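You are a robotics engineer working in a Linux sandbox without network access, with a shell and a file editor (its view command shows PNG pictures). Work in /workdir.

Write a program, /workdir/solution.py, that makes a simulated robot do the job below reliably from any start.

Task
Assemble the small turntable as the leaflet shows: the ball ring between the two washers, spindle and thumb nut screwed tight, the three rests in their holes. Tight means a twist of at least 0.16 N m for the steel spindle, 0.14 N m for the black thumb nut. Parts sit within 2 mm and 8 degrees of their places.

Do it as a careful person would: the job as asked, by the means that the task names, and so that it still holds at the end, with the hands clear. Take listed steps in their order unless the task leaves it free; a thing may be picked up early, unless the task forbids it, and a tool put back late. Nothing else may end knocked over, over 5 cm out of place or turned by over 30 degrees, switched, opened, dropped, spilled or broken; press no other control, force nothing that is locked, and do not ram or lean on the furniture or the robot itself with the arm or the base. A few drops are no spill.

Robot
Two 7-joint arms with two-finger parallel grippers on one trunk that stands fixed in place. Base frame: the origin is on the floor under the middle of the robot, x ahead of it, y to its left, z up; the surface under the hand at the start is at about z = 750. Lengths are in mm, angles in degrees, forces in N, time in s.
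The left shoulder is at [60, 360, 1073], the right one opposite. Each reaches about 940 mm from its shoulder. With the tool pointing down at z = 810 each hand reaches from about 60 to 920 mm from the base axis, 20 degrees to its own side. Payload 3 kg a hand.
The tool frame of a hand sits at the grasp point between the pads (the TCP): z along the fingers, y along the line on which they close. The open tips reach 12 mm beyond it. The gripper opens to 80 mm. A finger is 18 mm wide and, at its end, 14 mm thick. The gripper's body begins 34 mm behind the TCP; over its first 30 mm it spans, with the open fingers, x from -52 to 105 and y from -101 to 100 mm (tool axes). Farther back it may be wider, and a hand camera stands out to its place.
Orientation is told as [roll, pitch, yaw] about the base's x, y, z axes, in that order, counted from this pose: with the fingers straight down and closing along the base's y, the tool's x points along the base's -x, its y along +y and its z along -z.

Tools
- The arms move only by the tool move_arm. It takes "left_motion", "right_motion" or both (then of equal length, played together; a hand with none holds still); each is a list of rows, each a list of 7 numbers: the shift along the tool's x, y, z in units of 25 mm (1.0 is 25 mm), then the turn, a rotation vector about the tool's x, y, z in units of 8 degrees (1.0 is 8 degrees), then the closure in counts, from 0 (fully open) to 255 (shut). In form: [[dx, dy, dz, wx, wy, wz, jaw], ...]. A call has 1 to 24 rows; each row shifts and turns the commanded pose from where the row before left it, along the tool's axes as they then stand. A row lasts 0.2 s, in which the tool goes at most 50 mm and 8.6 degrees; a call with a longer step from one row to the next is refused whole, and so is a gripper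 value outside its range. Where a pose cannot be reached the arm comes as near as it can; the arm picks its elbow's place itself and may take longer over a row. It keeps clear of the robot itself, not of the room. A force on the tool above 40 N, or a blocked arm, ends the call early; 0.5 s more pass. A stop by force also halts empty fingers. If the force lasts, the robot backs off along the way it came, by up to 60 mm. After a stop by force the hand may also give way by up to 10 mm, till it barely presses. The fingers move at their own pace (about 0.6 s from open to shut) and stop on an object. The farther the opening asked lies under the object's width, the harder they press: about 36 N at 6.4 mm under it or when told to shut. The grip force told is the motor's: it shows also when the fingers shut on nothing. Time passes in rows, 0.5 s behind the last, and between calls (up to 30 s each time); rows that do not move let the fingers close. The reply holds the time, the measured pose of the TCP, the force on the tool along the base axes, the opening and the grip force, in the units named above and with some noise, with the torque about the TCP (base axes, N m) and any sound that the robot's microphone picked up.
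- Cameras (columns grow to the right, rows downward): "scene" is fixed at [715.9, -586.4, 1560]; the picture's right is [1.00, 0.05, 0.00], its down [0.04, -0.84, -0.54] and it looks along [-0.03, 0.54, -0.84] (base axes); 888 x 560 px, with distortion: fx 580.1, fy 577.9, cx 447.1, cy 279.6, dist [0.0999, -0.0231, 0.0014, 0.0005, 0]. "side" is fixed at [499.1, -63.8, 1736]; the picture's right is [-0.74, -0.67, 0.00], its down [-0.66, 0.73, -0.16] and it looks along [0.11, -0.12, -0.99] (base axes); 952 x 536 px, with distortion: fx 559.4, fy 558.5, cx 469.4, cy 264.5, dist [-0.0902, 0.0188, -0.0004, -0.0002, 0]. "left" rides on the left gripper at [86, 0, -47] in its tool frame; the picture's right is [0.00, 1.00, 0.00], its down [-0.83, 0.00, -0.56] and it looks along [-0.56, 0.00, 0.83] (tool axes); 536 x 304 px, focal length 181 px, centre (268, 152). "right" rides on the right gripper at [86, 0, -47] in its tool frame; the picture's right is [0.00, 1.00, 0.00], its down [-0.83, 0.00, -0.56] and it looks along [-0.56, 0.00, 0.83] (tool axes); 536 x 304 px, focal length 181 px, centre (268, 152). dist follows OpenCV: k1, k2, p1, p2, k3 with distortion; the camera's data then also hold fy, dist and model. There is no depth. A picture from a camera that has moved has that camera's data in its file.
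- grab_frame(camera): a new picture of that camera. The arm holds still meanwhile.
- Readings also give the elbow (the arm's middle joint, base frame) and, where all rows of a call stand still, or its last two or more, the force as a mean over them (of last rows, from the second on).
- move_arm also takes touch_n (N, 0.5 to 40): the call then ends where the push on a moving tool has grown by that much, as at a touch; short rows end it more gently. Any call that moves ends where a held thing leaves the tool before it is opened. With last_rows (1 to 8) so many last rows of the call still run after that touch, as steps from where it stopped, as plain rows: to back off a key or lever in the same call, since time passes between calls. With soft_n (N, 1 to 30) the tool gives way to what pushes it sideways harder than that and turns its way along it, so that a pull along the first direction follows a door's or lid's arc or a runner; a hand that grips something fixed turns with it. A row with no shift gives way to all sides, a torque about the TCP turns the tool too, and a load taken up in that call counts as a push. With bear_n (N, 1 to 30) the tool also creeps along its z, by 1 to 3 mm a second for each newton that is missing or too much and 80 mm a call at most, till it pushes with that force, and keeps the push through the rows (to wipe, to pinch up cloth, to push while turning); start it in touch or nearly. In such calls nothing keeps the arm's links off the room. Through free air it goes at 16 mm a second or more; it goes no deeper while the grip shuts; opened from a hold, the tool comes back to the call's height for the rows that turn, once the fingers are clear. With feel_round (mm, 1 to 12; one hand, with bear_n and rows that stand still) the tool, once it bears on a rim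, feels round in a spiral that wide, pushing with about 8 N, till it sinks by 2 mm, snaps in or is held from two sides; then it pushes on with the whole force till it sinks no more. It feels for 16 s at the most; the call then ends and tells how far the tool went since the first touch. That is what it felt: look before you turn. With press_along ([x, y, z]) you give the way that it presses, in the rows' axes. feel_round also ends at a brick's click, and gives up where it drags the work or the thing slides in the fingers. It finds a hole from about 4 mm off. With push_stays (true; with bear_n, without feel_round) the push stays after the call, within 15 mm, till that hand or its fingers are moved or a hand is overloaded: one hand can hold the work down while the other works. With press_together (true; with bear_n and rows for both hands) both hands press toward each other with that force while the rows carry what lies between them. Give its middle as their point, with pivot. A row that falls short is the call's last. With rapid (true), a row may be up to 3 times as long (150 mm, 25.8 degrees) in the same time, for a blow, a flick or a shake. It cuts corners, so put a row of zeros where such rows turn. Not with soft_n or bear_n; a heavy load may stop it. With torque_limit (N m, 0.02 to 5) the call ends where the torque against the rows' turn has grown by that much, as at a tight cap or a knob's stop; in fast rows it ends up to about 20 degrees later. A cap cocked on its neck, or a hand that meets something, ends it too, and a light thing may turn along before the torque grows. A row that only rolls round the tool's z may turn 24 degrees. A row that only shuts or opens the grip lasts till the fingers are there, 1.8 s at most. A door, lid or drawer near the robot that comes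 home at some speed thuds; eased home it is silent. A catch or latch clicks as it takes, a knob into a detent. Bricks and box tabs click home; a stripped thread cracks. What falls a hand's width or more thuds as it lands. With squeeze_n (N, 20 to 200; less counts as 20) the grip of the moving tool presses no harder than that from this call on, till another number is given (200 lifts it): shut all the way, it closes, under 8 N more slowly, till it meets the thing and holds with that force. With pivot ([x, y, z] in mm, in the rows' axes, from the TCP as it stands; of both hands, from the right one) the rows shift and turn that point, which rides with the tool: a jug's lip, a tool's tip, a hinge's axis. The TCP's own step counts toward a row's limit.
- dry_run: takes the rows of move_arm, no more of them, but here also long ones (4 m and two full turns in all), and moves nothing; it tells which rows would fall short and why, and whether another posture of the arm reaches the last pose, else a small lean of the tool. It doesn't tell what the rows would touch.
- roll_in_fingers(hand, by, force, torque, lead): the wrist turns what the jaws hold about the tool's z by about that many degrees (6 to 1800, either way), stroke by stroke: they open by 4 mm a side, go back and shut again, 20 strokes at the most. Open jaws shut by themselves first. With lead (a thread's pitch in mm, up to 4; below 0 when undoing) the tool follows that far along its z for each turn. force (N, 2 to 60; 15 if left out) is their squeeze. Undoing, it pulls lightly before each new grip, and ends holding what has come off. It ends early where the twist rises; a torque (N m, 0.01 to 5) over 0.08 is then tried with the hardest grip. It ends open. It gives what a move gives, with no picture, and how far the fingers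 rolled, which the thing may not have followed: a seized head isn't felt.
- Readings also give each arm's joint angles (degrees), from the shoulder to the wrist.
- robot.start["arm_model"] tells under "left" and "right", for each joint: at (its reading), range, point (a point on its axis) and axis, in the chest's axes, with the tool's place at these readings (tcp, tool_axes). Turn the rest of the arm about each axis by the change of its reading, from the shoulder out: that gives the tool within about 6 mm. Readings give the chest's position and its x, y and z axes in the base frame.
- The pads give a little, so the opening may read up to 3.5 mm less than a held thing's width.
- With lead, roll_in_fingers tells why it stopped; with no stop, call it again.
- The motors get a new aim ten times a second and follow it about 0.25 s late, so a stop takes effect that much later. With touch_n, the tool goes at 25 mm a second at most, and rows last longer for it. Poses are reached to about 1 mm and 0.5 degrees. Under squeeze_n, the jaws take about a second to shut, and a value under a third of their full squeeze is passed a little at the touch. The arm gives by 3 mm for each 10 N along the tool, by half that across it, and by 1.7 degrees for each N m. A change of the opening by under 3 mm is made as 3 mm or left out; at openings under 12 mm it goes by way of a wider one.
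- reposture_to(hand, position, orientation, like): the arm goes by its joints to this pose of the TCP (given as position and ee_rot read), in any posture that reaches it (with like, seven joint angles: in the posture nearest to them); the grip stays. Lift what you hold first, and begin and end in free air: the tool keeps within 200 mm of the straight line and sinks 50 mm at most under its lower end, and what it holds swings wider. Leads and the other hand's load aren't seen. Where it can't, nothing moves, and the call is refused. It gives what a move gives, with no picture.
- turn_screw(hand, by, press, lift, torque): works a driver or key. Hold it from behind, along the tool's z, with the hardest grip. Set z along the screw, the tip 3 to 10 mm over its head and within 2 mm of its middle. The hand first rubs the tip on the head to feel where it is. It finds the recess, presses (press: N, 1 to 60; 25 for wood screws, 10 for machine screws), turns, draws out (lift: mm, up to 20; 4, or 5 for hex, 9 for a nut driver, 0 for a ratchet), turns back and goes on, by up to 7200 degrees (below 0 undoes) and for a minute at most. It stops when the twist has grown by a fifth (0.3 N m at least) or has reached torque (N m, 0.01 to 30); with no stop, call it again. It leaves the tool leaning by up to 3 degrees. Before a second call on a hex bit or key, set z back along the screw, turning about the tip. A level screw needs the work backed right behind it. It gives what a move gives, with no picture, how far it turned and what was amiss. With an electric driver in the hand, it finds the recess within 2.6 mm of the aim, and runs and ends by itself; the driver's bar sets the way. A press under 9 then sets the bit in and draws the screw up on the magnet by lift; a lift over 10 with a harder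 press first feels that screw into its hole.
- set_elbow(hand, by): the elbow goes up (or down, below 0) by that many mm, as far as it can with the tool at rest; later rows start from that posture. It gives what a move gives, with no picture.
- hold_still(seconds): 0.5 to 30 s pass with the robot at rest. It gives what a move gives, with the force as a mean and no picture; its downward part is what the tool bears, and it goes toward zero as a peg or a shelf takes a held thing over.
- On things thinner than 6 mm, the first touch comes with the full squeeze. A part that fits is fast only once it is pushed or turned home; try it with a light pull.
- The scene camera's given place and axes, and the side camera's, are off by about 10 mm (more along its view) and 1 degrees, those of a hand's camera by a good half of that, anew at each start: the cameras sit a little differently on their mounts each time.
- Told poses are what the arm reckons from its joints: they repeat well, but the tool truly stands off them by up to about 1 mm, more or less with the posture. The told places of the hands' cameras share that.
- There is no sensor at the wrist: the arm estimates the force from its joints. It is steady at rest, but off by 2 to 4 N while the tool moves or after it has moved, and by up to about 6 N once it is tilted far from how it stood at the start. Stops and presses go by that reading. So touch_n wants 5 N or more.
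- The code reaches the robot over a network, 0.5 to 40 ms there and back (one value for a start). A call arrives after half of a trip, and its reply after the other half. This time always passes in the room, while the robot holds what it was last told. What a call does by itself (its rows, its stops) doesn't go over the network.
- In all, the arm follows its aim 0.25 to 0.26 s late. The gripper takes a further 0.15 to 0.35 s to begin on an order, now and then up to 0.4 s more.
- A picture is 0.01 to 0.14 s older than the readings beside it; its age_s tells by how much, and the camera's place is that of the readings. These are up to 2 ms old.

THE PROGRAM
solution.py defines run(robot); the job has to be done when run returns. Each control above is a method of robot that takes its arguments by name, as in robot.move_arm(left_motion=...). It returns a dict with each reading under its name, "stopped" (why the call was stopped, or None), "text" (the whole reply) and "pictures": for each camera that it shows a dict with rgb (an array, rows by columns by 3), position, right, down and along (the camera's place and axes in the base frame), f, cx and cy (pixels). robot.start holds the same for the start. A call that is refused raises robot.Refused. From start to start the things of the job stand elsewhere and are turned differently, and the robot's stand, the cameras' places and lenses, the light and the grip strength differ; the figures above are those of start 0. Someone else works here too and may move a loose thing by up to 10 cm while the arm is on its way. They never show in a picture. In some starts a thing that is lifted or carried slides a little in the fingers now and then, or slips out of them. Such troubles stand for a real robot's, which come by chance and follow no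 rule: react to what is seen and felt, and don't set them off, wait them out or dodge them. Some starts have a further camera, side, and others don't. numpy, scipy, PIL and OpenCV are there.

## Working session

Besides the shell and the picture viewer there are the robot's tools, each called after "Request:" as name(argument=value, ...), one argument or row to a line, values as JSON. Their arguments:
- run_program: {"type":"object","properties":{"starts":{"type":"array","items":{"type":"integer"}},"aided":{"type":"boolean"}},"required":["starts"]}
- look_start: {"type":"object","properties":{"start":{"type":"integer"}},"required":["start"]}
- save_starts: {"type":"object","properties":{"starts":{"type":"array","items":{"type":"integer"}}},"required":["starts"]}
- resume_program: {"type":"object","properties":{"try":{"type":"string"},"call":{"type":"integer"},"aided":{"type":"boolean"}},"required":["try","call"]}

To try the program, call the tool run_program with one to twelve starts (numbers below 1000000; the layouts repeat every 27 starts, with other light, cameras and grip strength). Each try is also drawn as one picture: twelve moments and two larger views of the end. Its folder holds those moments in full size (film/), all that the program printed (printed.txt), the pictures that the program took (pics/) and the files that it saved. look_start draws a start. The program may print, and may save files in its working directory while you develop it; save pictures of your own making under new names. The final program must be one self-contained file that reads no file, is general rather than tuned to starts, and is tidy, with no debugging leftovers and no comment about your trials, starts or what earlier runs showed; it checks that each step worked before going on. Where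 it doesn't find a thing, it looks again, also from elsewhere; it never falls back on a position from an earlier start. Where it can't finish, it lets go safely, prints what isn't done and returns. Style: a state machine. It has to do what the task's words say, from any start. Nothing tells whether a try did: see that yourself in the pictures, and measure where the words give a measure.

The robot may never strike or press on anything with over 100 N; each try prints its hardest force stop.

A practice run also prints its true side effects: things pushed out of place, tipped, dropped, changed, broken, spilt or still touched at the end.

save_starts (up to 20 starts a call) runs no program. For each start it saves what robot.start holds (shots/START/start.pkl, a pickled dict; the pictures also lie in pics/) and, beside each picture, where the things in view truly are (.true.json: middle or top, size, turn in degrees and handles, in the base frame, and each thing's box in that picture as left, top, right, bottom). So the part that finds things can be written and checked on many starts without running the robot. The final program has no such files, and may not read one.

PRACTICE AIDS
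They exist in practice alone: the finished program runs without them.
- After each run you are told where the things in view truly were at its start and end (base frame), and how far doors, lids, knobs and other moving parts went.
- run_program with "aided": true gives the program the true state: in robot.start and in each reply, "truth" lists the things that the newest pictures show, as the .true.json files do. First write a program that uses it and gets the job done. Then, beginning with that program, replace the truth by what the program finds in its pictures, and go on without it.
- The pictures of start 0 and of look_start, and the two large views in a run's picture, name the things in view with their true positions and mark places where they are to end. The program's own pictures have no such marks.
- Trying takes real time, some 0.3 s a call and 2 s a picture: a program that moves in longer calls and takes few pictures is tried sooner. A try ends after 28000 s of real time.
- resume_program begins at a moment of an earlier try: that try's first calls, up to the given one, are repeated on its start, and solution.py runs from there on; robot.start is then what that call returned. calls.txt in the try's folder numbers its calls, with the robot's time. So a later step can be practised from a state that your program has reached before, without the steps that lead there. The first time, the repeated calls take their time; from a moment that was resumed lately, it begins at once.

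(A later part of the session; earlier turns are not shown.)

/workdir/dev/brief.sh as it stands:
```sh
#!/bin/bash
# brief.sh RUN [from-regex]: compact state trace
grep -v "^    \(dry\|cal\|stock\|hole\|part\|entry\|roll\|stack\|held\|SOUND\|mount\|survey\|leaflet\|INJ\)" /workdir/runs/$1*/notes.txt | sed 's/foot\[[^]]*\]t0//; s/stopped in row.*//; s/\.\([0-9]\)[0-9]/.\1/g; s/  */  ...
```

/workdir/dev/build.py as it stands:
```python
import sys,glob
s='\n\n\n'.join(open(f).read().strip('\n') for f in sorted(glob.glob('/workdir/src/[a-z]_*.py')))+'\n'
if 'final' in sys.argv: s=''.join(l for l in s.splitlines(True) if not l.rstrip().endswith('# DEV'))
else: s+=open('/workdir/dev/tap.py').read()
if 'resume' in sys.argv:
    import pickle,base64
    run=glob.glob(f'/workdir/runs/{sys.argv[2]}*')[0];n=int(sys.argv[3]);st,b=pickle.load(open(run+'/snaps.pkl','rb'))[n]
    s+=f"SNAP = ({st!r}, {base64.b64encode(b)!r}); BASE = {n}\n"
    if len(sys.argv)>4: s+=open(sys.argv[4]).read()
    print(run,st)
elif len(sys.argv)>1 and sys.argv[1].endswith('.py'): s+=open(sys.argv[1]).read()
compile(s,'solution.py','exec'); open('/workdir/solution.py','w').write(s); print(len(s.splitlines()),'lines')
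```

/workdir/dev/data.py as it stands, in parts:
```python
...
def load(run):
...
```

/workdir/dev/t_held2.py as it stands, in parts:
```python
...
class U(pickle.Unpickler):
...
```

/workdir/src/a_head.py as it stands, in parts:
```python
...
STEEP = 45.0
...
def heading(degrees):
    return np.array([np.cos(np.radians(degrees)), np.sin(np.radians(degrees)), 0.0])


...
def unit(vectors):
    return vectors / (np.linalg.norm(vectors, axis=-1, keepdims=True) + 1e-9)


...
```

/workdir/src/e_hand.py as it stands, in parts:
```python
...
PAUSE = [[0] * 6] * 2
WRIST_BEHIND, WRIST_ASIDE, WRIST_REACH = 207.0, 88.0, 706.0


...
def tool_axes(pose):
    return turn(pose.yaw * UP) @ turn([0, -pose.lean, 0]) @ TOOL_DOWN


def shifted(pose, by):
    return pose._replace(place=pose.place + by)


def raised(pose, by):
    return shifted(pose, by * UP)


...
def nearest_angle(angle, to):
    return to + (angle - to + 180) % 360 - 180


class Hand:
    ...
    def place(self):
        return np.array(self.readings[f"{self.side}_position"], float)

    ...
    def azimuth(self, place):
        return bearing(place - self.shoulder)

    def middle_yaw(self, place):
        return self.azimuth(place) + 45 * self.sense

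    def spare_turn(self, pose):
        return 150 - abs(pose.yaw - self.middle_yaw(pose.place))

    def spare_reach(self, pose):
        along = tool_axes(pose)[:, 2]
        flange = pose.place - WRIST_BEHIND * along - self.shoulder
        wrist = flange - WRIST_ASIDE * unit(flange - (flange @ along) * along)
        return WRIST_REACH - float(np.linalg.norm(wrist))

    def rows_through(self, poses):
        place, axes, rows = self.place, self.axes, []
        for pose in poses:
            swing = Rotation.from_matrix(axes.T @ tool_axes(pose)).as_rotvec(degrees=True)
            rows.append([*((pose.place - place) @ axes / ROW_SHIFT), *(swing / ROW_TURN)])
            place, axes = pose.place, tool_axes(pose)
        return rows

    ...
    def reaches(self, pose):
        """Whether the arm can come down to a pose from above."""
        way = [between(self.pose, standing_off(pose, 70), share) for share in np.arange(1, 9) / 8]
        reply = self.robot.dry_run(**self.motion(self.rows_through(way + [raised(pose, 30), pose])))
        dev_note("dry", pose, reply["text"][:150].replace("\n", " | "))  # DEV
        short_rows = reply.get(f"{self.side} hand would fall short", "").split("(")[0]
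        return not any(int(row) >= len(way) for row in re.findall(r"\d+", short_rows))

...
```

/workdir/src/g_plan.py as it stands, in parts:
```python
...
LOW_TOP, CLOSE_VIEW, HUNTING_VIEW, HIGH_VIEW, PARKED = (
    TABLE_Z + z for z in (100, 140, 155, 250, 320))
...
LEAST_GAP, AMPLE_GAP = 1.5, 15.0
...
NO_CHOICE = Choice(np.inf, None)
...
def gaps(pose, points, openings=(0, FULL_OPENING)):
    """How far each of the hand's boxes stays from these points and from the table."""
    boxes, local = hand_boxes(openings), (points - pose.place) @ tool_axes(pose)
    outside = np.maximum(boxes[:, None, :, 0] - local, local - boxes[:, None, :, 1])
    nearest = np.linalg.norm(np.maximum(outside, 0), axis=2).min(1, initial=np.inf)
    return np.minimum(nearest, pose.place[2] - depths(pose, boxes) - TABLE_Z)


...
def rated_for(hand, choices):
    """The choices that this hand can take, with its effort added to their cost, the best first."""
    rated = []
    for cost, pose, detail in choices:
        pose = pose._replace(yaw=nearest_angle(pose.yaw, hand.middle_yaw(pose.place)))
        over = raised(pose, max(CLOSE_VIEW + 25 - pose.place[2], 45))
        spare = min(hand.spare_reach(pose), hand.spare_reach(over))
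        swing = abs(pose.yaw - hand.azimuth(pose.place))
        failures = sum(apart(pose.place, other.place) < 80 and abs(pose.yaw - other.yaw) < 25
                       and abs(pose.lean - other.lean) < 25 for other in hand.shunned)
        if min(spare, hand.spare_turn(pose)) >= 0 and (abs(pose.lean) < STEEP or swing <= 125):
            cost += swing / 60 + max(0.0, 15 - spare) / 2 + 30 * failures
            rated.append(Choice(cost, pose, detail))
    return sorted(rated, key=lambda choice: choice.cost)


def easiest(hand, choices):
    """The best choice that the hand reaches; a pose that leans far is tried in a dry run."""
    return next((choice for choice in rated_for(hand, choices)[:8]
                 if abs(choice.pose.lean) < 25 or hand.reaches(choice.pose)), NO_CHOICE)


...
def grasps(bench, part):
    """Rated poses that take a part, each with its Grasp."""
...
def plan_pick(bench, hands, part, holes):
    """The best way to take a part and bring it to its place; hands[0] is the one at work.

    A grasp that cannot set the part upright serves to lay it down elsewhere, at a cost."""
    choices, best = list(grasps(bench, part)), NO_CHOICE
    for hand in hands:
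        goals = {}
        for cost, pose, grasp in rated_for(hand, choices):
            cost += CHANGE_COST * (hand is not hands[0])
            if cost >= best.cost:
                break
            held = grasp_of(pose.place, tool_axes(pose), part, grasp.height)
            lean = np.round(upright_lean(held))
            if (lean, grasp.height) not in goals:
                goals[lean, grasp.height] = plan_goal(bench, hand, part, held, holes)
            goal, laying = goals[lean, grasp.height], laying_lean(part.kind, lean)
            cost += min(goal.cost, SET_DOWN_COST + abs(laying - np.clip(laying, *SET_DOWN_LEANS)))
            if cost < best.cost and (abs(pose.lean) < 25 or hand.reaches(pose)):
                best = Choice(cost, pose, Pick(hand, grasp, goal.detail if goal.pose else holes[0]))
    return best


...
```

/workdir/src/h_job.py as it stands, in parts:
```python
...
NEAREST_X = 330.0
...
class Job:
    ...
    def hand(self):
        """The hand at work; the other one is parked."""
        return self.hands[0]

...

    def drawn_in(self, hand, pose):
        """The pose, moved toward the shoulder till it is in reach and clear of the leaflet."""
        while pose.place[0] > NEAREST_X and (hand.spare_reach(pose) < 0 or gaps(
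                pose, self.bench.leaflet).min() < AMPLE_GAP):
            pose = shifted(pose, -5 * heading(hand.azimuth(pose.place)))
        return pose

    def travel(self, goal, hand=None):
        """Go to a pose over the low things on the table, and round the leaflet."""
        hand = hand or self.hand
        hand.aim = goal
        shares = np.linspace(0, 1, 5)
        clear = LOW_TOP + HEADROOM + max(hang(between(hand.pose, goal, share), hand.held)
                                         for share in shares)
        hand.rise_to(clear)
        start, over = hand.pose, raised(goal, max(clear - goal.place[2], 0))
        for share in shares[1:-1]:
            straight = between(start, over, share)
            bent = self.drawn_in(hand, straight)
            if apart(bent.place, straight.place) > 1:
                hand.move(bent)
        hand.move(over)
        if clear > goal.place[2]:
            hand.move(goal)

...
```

```bash
cd /workdir; python - <<'E'
import pickle,glob,numpy as np
st,log=pickle.load(open('runs/035_start20/log.pkl','rb'))
c=0
for i,(n,k,r) in enumerate(log):
    t=[l[:230] for l in r['text'].split('\n') if 'out of reach' in l]
    if t and n!='dry_run':
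        print(i,r['right_position'],r['right_ee_rot'],r['right_joint angles'],r['right_elbow'],t[0][60:]);c+=1
i=[i for i,(n,k,r) in enumerate(log) if 'out of reach' in r['text'] and n!='dry_run'][0]
for j in list(range(i-8,i))+list(range(i+36,i+48)):
    r=log[j][2]
    if log[j][0]=='move_arm': print(j,r['right_position'],r['right_ee_rot'][2],r['right_joint angles'],r['right_elbow'])
E
grep -B3 -A3 felt runs/035_start2[04]/notes.txt | cut -d- -f2- | cut -c1-150
```

```text
267 [335.4, -436.8, 812.8] [-0.1, 0.1, -15.1] [52.0, -4.4, -77.6, 173.8, -31.7, 8.4, 20.9] [119.0, -415.1, 1389.1] ow 1 (row 1: joint 4 at its end (1 is at the shoulder); short by 24.0 mm and 0.0 degrees)
274 [333.8, -436.5, 815.1] [0.1, 0.1, 15.1] [48.1, -6.2, -75.6, 173.7, -37.2, 10.0, -5.6] [110.0, -423.2, 1388.8] ow 1 (row 1: the arm would meet the robot's body; short by 26.0 mm and 0.0 degrees)
281 [334.3, -437.3, 812.9] [0.0, 0.1, 44.9] [52.0, -5.0, -78.6, 173.8, -34.4, 8.7, -37.4] [116.9, -419.0, 1388.9] ow 1 (row 1: the arm would meet the robot's body; short by 24.0 mm and 0.0 degrees)
286 [336.4, -438.3, 887.0] [-0.3, 7.4, -111.2] [24.5, -35.7, -60.1, 173.7, -42.6, 35.4, 118.6] [-47.8, -488.1, 1354.0] ow 4 (row 4: joint 4, 7 at its end (1 is at the shoulder); short by 2.0 mm and 4.0 degrees)
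287 [337.1, -439.3, 875.3] [-0.3, 7.5, -112.6] [26.0, -31.9, -62.2, 173.8, -42.6, 31.1, 119.3] [-27.9, -484.0, 1361.9] ow 1 (row 1: joint 4, 7 at its end (1 is at the shoulder); short by 11.0 mm and 1.0 degrees)
292 [337.0, -437.1, 865.0] [-0.1, 7.9, 147.0] [-66.3, -41.2, 77.5, 173.8, 76.7, 35.9, -208.9] [55.9, -148.9, 1321.9] ow 2 (row 2: joint 4, 7 at its end (1 is at the shoulder); short by 30.0 mm and 2.0 degrees)
294 [336.1, -437.0, 888.6] [0.0, -8.6, 7.0] [-72.9, -78.2, 81.9, 173.8, 89.2, 76.9, -75.5] [47.8, -43.0, 1149.1] ow 24 (row 24: joint 4 at its end (1 is at the shoulder); short by 2.0 mm and 3.0 degrees)
295 [341.3, -439.3, 887.2] [-0.1, -9.6, -8.5] [-70.8, -71.6, 81.7, 173.7, 88.2, 67.3, -58.8] [40.1, -54.1, 1184.1] ow 5 (row 5: joint 4 at its end (1 is at the shoulder); short by 2.0 mm and 5.0 degrees)
296 [342.1, -440.3, 878.7] [-0.2, -10.0, -12.4] [-70.7, -66.2, 82.9, 173.6, 88.9, 60.9, -55.2] [42.9, -64.0, 1210.2] ow 2 (row 2: joint 4 at its end (1 is at the shoulder); short by 10.0 mm and 5.0 degrees)
697 [400.9, -228.5, 891.3] [-0.3, 23.0, -179.3] [-39.1, -90.6, 94.9, 166.5, 105.9, 69.1, -208.6] [-132.8, -97.0, 1063.2] ow 2 (row 2: the arm would meet the robot's body; short by 4.0 mm and 4.0 degrees)
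698 [400.9, -228.5, 891.3] [-0.3, 23.0, -179.3] [-39.1, -90.5, 94.9, 166.5, 105.9, 69.0, -208.6] [-132.8, -97.0, 1063.2] ow 1 (row 1: the arm would meet the robot's body; short by 15.0 mm and 2.0 degrees)
259 [491.8, -410.9, 848.9] -89.9 [27.3, 8.3, -32.0, 149.9, 11.3, 23.3, 75.0] [181.9, -346.0, 1376.0]
260 [491.3, -411.1, 886.2] -89.8 [28.6, 1.0, -35.2, 149.9, 0.4, 29.4, 83.0] [147.0, -367.0, 1388.0]
261 [452.7, -406.1, 889.9] -6.8 [28.2, -6.7, -36.6, 157.1, -7.6, 28.3, 5.3] [108.0, -390.2, 1394.9]
263 [334.1, -436.7, 886.5] -15.1 [22.1, -32.4, -51.6, 173.7, -44.5, 36.9, 28.7] [-32.1, -466.9, 1367.0]
264 [335.5, -437.0, 813.9] -15.1 [49.7, -5.2, -76.2, 173.6, -34.4, 9.2, 22.7] [115.0, -419.1, 1389.2]
265 [335.3, -437.0, 813.9] -15.1 [49.6, -5.3, -76.1, 173.7, -34.5, 9.3, 22.8] [115.0, -419.1, 1389.2]
303 [334.8, -436.3, 813.9] -14.9 [-83.4, -66.3, 99.2, 167.4, 93.5, 64.8, -54.8] [107.1, -58.1, 1188.0]
305 [335.0, -436.5, 788.8] -14.9 [-87.1, -66.0, 105.5, 165.8, 98.9, 62.9, -56.8] [124.0, -59.2, 1182.1]
306 [334.6, -435.4, 788.9] -14.9 [-86.8, -65.8, 105.5, 166.0, 98.8, 62.8, -56.7] [123.0, -59.0, 1182.0]
307 [334.4, -435.6, 789.1] -14.9 [-86.8, -65.8, 105.4, 166.0, 98.8, 62.8, -56.7] [123.1, -59.0, 1183.1]
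308 [334.4, -435.1, 763.2] -14.9 [-90.3, -67.2, 111.6, 164.0, 104.4, 62.1, -58.5] [138.1, -56.9, 1167.9]
309 [334.4, -435.1, 763.3] -14.9 [-90.2, -67.1, 111.6, 164.0, 104.4, 62.1, -58.5] [138.1, -56.9, 1167.9]
310 [334.0, -435.7, 778.4] -14.9 [-88.5, -66.2, 108.0, 165.3, 101.6, 62.6, -58.1] [131.1, -59.0, 1177.0]
311 [334.1, -435.6, 888.7] -14.9 [-74.7, -69.7, 79.7, 169.8, 76.1, 71.7, -49.2] [60.9, -58.1, 1197.0]
312 [491.5, -411.2, 890.1] -14.9 [-94.6, -67.0, 89.8, 143.2, 75.5, 71.7, -40.7] [166.0, -77.1, 1197.0]
314 [491.0, -409.9, 880.5] -15.4 [-95.0, -67.0, 91.4, 143.3, 76.7, 70.8, -40.4] [167.1, -77.1, 1194.9]
    entry [ 0.05 -0.04  3.02]
    seat True [ 0.42 -0.15  5.52] (1.30 -0.20 2.90) stopped in row 7 (ri
    held [-0. -0.  1.] swing 0 0.53 (1.58 0.96 1.00 0.83 0.97 0.89 0.56 0.98 0.28)
2.18] (chest position: [0.1, -0.1, 1073.0] chest axes: [[1.0, 0.0, 0.0], [0.0, 1.0, 0.0], [0.0, 0.0, 1.0]] stopped in row 2 (right hand): it sank and 
#579 t1558 8 rest INSPECT foot[491, -409, 767]t0 rest[479, -458, 830]t0 rest[473, -486, 762]t107 rest[456, -374, 830]t0
    stack [-0.07  0.8   0.  ] 0.91 0.79
    holes 0 1.73 0.44
-
    entry [-0.09 -0.04  3.23]
    seat True [0.44 0.07 5.75] (-0.70 -3.00 5.10) stopped in row 8 (ri
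    held [ 1.09 -0.    0.33] swing 0 0.67 (1.81 1.57 1.16 1.64 1.04 1.02 1.07 0.87 1.78)
0.16  7.03 -1.52] (the right tool went since the first touch: [0.8, 6.1, -6.5] chest position: [-0.0, 0.1, 1073.0] chest axes: [[1.0, 0.0, 0.0001], [0
#583 t1468 8 rest INSPECT foot[648, -40, 767]t0 rest[689, -12, 830]t0 rest[652, -91, 830]t0 rest[603, -19, 830]t0
    stack [-0.11 -0.85 -0.  ] 0.89 0.74
    holes 354 2.11 0.60
```

```bash
cd /workdir; cat > dev/t_none.py <<'E'
__name__='x';exec(open('/workdir/dev/t_held2.py').read())
def snap(run,n):
    run=glob.glob(f'/workdir/runs/{run}*')[0];st,log=pickle.load(open(run+'/log.pkl','rb'));snaps=pickle.load(open(run+'/snaps.pkl','rb'));r=dict(st)
    for e in log[:n-min(snaps)]:
        if 'left_position' in e[2]: r=e[2]
    u=U(io.BytesIO(snaps[n][1]));u.readings=dict(r);return u.load()
job=snap(sys.argv[1],int(sys.argv[2]));b=job.bench;p=job.part
print('leaflet gap',np.linalg.norm(b.leaflet-p.middle,axis=1).min())
ch=list(grasps(b,p));print(len(ch))
for h in job.hands:
    rows=[]
    for c in ch:
        pose=c.pose._replace(yaw=nearest_angle(c.pose.yaw,h.middle_yaw(c.pose.place)));over=raised(pose,max(CLOSE_VIEW+25-pose.place[2],45))
        rows.append((round(h.spare_reach(pose)),round(h.spare_reach(over)),round(h.spare_turn(pose)),round(pose.yaw),pose.lean,c.detail.width))
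    print(h.side,sorted(set(rows))[::-1][:6])
E
python dev/t_none.py 035_start14 600; grep -A8 "^#59[0-9].*PLAN" runs/035_start14/notes.txt | grep dry | cut -c1-220 | head -4
```

```text
leaflet gap 12.258181824149137
3
right [(29, 54, -10, 231, -40, 40), (17, 39, -25, 246, -40, 40)]
left [(-30, -16, 91, -129, -40, 40), (-63, -51, 106, -114, -40, 40)]
```

```bash
cd /workdir; python - <<'E'
def sub(f,a,b,n=1):
    s=open(f).read(); assert s.count(a)==n,(f,a,s.count(a)); open(f,'w').write(s.replace(a,b))
H='src/e_hand.py';J='src/h_job.py';P='src/g_plan.py'
sub(H,'WRIST_BEHIND, WRIST_ASIDE, WRIST_REACH = 207.0, 88.0, 706.0\n','''
# Where the wrist lies from the TCP, and the least and the greatest distance from its shoulder.
WRIST_BEHIND, WRIST_ASIDE, WRIST_NEAREST, WRIST_FARTHEST = 207.0, 88.0, 230.0, 706.0
''')
s=open(H).read();a=s.index('    def spare_reach(');b=s.index('    def rows_through')
s=s[:a]+'''    def wrist(self, pose):
        along = tool_axes(pose)[:, 2]
        flange = pose.place - WRIST_BEHIND * along - self.shoulder
        return flange - WRIST_ASIDE * unit(flange - (flange @ along) * along)

    def spare_reach(self, pose):
        return WRIST_FARTHEST - float(np.linalg.norm(self.wrist(pose)))

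    def spare_room(self, pose):
        return float(np.hypot(*self.wrist(pose)[:2])) - WRIST_NEAREST

'''+s[b:]
s=s.replace('''        """Whether the arm can come down to a pose from above."""
''','''        """Whether the arm can come down to a pose; an awkward one is tried in a dry run."""
        if abs(pose.lean) < 25 and min(self.spare_turn(pose), self.spare_room(pose)) >= 0:
            return True
''')
open(H,'w').write(s)
sub(P,'''        if min(spare, hand.spare_turn(pose)) >= 0 and (abs(pose.lean) < STEEP or swing <= 125):
            cost += swing / 60 + max(0.0, 15 - spare) / 2 + 30 * failures
''','''        strain = max(0.0, -hand.spare_turn(pose), -hand.spare_room(pose))
        if spare >= 0 and strain <= 20 and (abs(pose.lean) < STEEP or swing <= 125):
            cost += swing / 60 + max(0.0, 15 - spare) / 2 + 3 * strain + 30 * failures
''')
sub(P,'''    """The best choice that the hand reaches; a pose that leans far is tried in a dry run."""
    return next((choice for choice in rated_for(hand, choices)[:8]
                 if abs(choice.pose.lean) < 25 or hand.reaches(choice.pose)), NO_CHOICE)
''','''    """The best choice that the hand reaches."""
    return next((choice for choice in rated_for(hand, choices)[:8] if hand.reaches(choice.pose)),
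                NO_CHOICE)
''')
sub(P,'if cost < best.cost and (abs(pose.lean) < 25 or hand.reaches(pose)):','if cost < best.cost and hand.reaches(pose):')
s=open(J).read();a=s.index('    def drawn_in(');b=s.index('    def travel(')
s=s[:a]+'''    def within_reach(self, hand, pose):
        """The pose, moved out or in till the arm can take it, clear of the leaflet."""
        outward = 5 * heading(hand.azimuth(pose.place))
        while hand.spare_room(pose) < 0:
            pose = shifted(pose, outward)
        while pose.place[0] > NEAREST_X and hand.spare_room(pose) > 5 and (
                hand.spare_reach(pose) < 0 or gaps(pose, self.bench.leaflet).min() < AMPLE_GAP):
            pose = shifted(pose, -outward)
        return pose

'''+s[b:]
s=s.replace('self.drawn_in(','self.within_reach(')
open(J,'w').write(s)
E
python dev/t_plan.py "range(27)" > /tmp/p.txt 2>&1; cut -c1-110 /tmp/p.txt;  python dev/build.py resume 035_start14 600; grep -n "5 nut PLAN" runs/035_start20/notes.txt | head -1
```

```text
Traceback (most recent call last):
  File "/workdir/dev/t_plan.py", line 26, in <module>
    out.append(f"{h.side[0]}{c.cost:.0f}/{c.pose.lean}{'n' if c.detail.opening<GRIPS[part.kind].width+10 else 
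                                                              ^^^^^^^^^^^^^^^^
AttributeError: 'Pick' object has no attribute 'opening'
/workdir/runs/035_start14 PLAN
1952 lines
197:#263 t652 5 nut PLAN foot[492, -409, 767]t0 nut[334, -436, 755]t0
```

Request:
resume_program(
  try="035_start14",
  call=600,
  aided=true,
)

```text
start 14: the program ran to its end; ended at 1954 s after 188 calls; force stops 0; side effects: none; picture: runs/036_start14/film.png
truly, at the start (base frame, mm): iron turntable foot middle [583.0, -137.0, 767.0], turned 125.0 degrees; steel washer middle [695.0, -301.0, 776.0], turned -30.0 degrees; brass ball ring middle [764.0, -183.0, 777.0], turned -30.0 degrees; steel washer middle [730.0, -242.0, 776.0], turned -30.0 degrees; turntable head middle [508.0, 51.0, 761.0], turned -57.0 degrees; red pot rest middle [799.0, -271.0, 777.0], turned -30.0 degrees; red pot rest middle [776.0, -311.0, 777.0], turned -30.0 degrees; red pot rest middle [752.0, -350.0, 777.0], turned -30.0 degrees; steel spindle middle [833.0, -212.0, 791.0], turned 150.0 degrees; black thumb nut middle [414.0, -76.0, 755.0], turned -84.0 degrees; small turntable leaflet middle [822.0, 129.0, 883.0], turned -31.0 degrees; parts holder middle [763.0, -261.0, 763.0], turned -30.0 degrees
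truly, at the end (base frame, mm): iron turntable foot middle [582.0, -138.0, 767.0], turned 120.0 degrees; steel washer middle [582.0, -139.0, 808.0], turned -16.0 degrees; brass ball ring middle [582.0, -139.0, 803.0], turned -166.0 degrees; steel washer middle [583.0, -138.0, 798.0], turned -29.0 degrees; turntable head middle [582.0, -138.0, 821.0], turned -92.0 degrees; red pot rest middle [815.0, 11.0, 758.0], turned 52.0 degrees; red pot rest middle [632.0, -140.0, 830.0], turned -32.0 degrees; red pot rest middle [559.0, -94.0, 830.0], turned -88.0 degrees; steel spindle middle [582.0, -138.0, 809.0], turned -97.0 degrees; black thumb nut middle [582.0, -138.0, 840.0], turned -96.0 degrees; door middle [475.0, 899.0, 999.0], turned to 0.0 degrees (shut 0.0, open 100.0)
truly, parts that move: door turns from 0 (shut) to 100 (open) degrees: 0 at the start, 0 to 0 on the way, 0 at the end
Not finished: PLAN was tried 10 times. Still to fit: rest.
```

```bash
cd /workdir; ls; ls dev; wc -l src/*; W=220 dev/brief.sh 036 | tail -70
```

```text
dev
old
pics
runs
shots
solution.py
src
start0
view
an1.py
an2.py
an3.py
an4.py
brief.sh
build.py
calls.py
data.py
drops.py
env.py
ex1.py
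ex2.py
ex3.py
ex4.py
ex5.py
ex6.py
ex7.py
ex8.py
ex9.py
geo.pkl
geo.py
geo2.py
lib0.py
ov.py
sheet.py
slips.py
t_cal.py
t_cock.py
t_cover.py
t_fit.py
t_h.py
t_held.py
t_held2.py
t_hunt.py
t_insp.py
t_none.py
t_plan.py
t_steep.py
t_survey.py
tap.py
truth.py
x_drop.py
x_repark.py
x_slips.py
x_twist.py
   49 src/a_head.py
  137 src/b_shapes.py
  305 src/c_vision.py
  186 src/d_search.py
  244 src/e_hand.py
  161 src/f_bench.py
  223 src/g_plan.py
  570 src/h_job.py
 1875 total
#620 t1603 8 rest APPROACH 
 stray 0.8
#625 t1621 8 rest GRASP rest[814, 11, 758]t90 rest[632, -139, 830]t0 rest[558, -95, 830]t0
 early touch [ 3.8 0.2 12.6]
#627 t1624 8 rest PLAN rest[815, 11, 758]t90 rest[632, -140, 830]t0 rest[558, -94, 830]t0
 plan 349.8 ([814.6 11.7 768.3] 231.4 -40) (right (40 56.0 20) 2)
 head turn 0
#648 t1636 8 rest APPROACH 
 stray 0.8
#653 t1652 8 rest GRASP rest[815, 11, 758]t90 rest[632, -140, 830]t0 rest[558, -94, 830]t0
 early touch [ 3.9 -0.8 10.5]
#658 t1659 8 rest HUNT 
 hunt (([830.3 -0.3 757.4] 90.0 0.8) ([797.7 26.0 757.4] 90.0 0.6) ([802.6 27.5 758.8] 90.0 0.3) ([828.9 11.8 743.1] 42.4 0.3) ([680.0 129.1 787.3 ] 73.6 0.2))
 truth rest[815, 11, 758]t90 rest[632, -140, 830]t0 rest[559, -94, 830]t0
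 found [814.7 12.1 757.4] [-0.7 0.6 -0. ]
#668 t1682 8 rest PLAN rest[815, 11, 758]t90 rest[632, -140, 830]t0 rest[559, -94, 830]t0
 plan inf None None
#669 t1693 8 rest HUNT 
 hunt (([830.6 0.1 757.3 ] 90.0 0.7) ([797.9 26.2 757.1] 90.0 0.5) ([831.9 6.6 747.7] 57.5 0.3) ([808.6 29.3 744.0] 48.5 0.2) ([713.9 143.6 775.6] 47.8 0.2))
 truth rest[815, 11, 758]t90 rest[632, -140, 830]t0 rest[559, -94, 830]t0
 found [814.8 12.4 757.3 ] [-0.7 0.6 0. ]
#676 t1710 8 rest PLAN rest[815, 11, 758]t90 rest[632, -140, 830]t0 rest[559, -94, 830]t0
 plan inf None None
#678 t1723 8 rest HUNT 
 hunt (([830.4 -0.2 757.7] 90.0 0.7) ([797.7 25.9 757.7] 90.0 0.6) ([826.0 17. 743.9] 44.3 0.2) ([818.2 21.2 746.6] 51.3 0.2) ([715.1 139.3 771.4] 35.9 0.1))
 truth rest[815, 11, 758]t90 rest[632, -140, 830]t0 rest[559, -94, 830]t0
 found [814.8 12.1 757.7] [-0.7 0.6 0. ]
#685 t1740 8 rest PLAN rest[815, 11, 758]t90 rest[632, -140, 830]t0 rest[559, -94, 830]t0
 plan 379.6 ([814.8 12.1 768.7] 231.5 -40) (right (40 56.0 20) 2)
 head turn 0
#705 t1753 8 rest APPROACH 
 stray 0.8
#710 t1769 8 rest GRASP rest[815, 11, 758]t90 rest[632, -140, 830]t0 rest[559, -94, 830]t0
 early touch [ 3.2 -0.3 9.5]
#712 t1772 8 rest PLAN rest[815, 11, 758]t90 rest[632, -140, 829]t2 rest[560, -94, 832]t3
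 plan 409.6 ([814.8 12.1 768.7] 231.5 -40) (right (40 56.0 20) 2)
 head turn 0
#733 t1783 8 rest APPROACH 
 stray 0.8
#738 t1799 8 rest GRASP rest[815, 11, 758]t90 rest[632, -140, 830]t0 rest[559, -94, 830]t0
 early touch [ 2.6 -0.5 8.4]
#741 t1803 8 rest HUNT 
 hunt (([830.4 -0.2 757.5] 90.0 0.8) ([797.8 26.0 757.8 ] 90.0 0.5) ([826.2 15.7 748.4] 52.4 0.2) ([682.0 129.8 786.3 ] 72.2 0.2) ([715.7 145.1 775.4] 50.2 0.1))
 truth rest[815, 11, 758]t90 rest[632, -140, 830]t0 rest[559, -94, 830]t0
 found [814.8 12.2 757.5] [-0.7 0.6 0. ]
#751 t1826 8 rest PLAN rest[815, 11, 758]t90 rest[632, -140, 830]t0 rest[559, -94, 830]t0
 plan inf None None
#752 t1837 8 rest HUNT 
 hunt (([830.4 -0.2 757.2] 90.0 0.7) ([797.9 25.9 757.4] 90.0 0.5) ([820.0 21.0 741.8 ] 33.0 0.2) ([733.4 162.1 764.5] 56.6 0.2) ([714.9 143.9 775.4] 47.4 0.1))
 truth rest[815, 11, 758]t90 rest[632, -140, 830]t0 rest[559, -94, 830]t0
 found [814.7 12.2 757.2] [-0.7 0.6 0. ]
#759 t1853 8 rest PLAN rest[815, 11, 758]t90 rest[632, -140, 830]t0 rest[559, -94, 830]t0
 plan inf None None
#761 t1865 8 rest HUNT 
 hunt (([830.6 0.0 757.2] 90.0 0.7) ([798.4 26.3 757.1 ] 90.0 0.6) ([823.1 15.4 741.6] 23.9 0.2) ([805.9 26.9 750.7] 55.3 0.2))
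 truth rest[815, 11, 758]t90 rest[632, -140, 830]t0 rest[559, -94, 830]t0
 found [814.9 12.4 757.2] [-0.7 0.6 0. ]
#768 t1883 8 rest PLAN rest[815, 11, 758]t90 rest[632, -140, 830]t0 rest[559, -94, 830]t0
 plan inf None None
#770 t1896 8 rest HUNT 
 hunt (([830.5 -0.2 757.6] 90.0 0.8) ([797.7 26.0 757.8 ] 90.0 0.5) ([803.1 26.7 752.5] 62.5 0.3) ([829.0 13.1 742.6] 41.6 0.3) ([715.0 144.6 775.0] 49.9 0.1))
 truth rest[815, 11, 758]t90 rest[632, -140, 830]t0 rest[559, -94, 830]t0
 found [814.9 12.2 757.6] [-0.7 0.6 -0. ]
#777 t1914 8 rest PLAN rest[815, 11, 758]t90 rest[632, -140, 830]t0 rest[559, -94, 830]t0
 plan inf None None
#778 t1925 8 rest HUNT 
 hunt (([830.4 -0.0 757.1] 90.0 0.7) ([798.0 26.3 757.1] 90.0 0.5) ([832.7 6.5 748.9] 61.6 0.3) ([811.4 36.9 758.1] 90.0 0.2) ([713.6 145.1 776.0] 49.4 0.1))
 truth rest[815, 11, 758]t90 rest[632, -140, 830]t0 rest[559, -94, 830]t0
 found [814.8 12.3 757.1] [-0.7 0.6 0. ]
#785 t1942 8 rest GIVE_UP rest[815, 11, 758]t90 rest[632, -140, 830]t0 rest[559, -94, 830]t0
```

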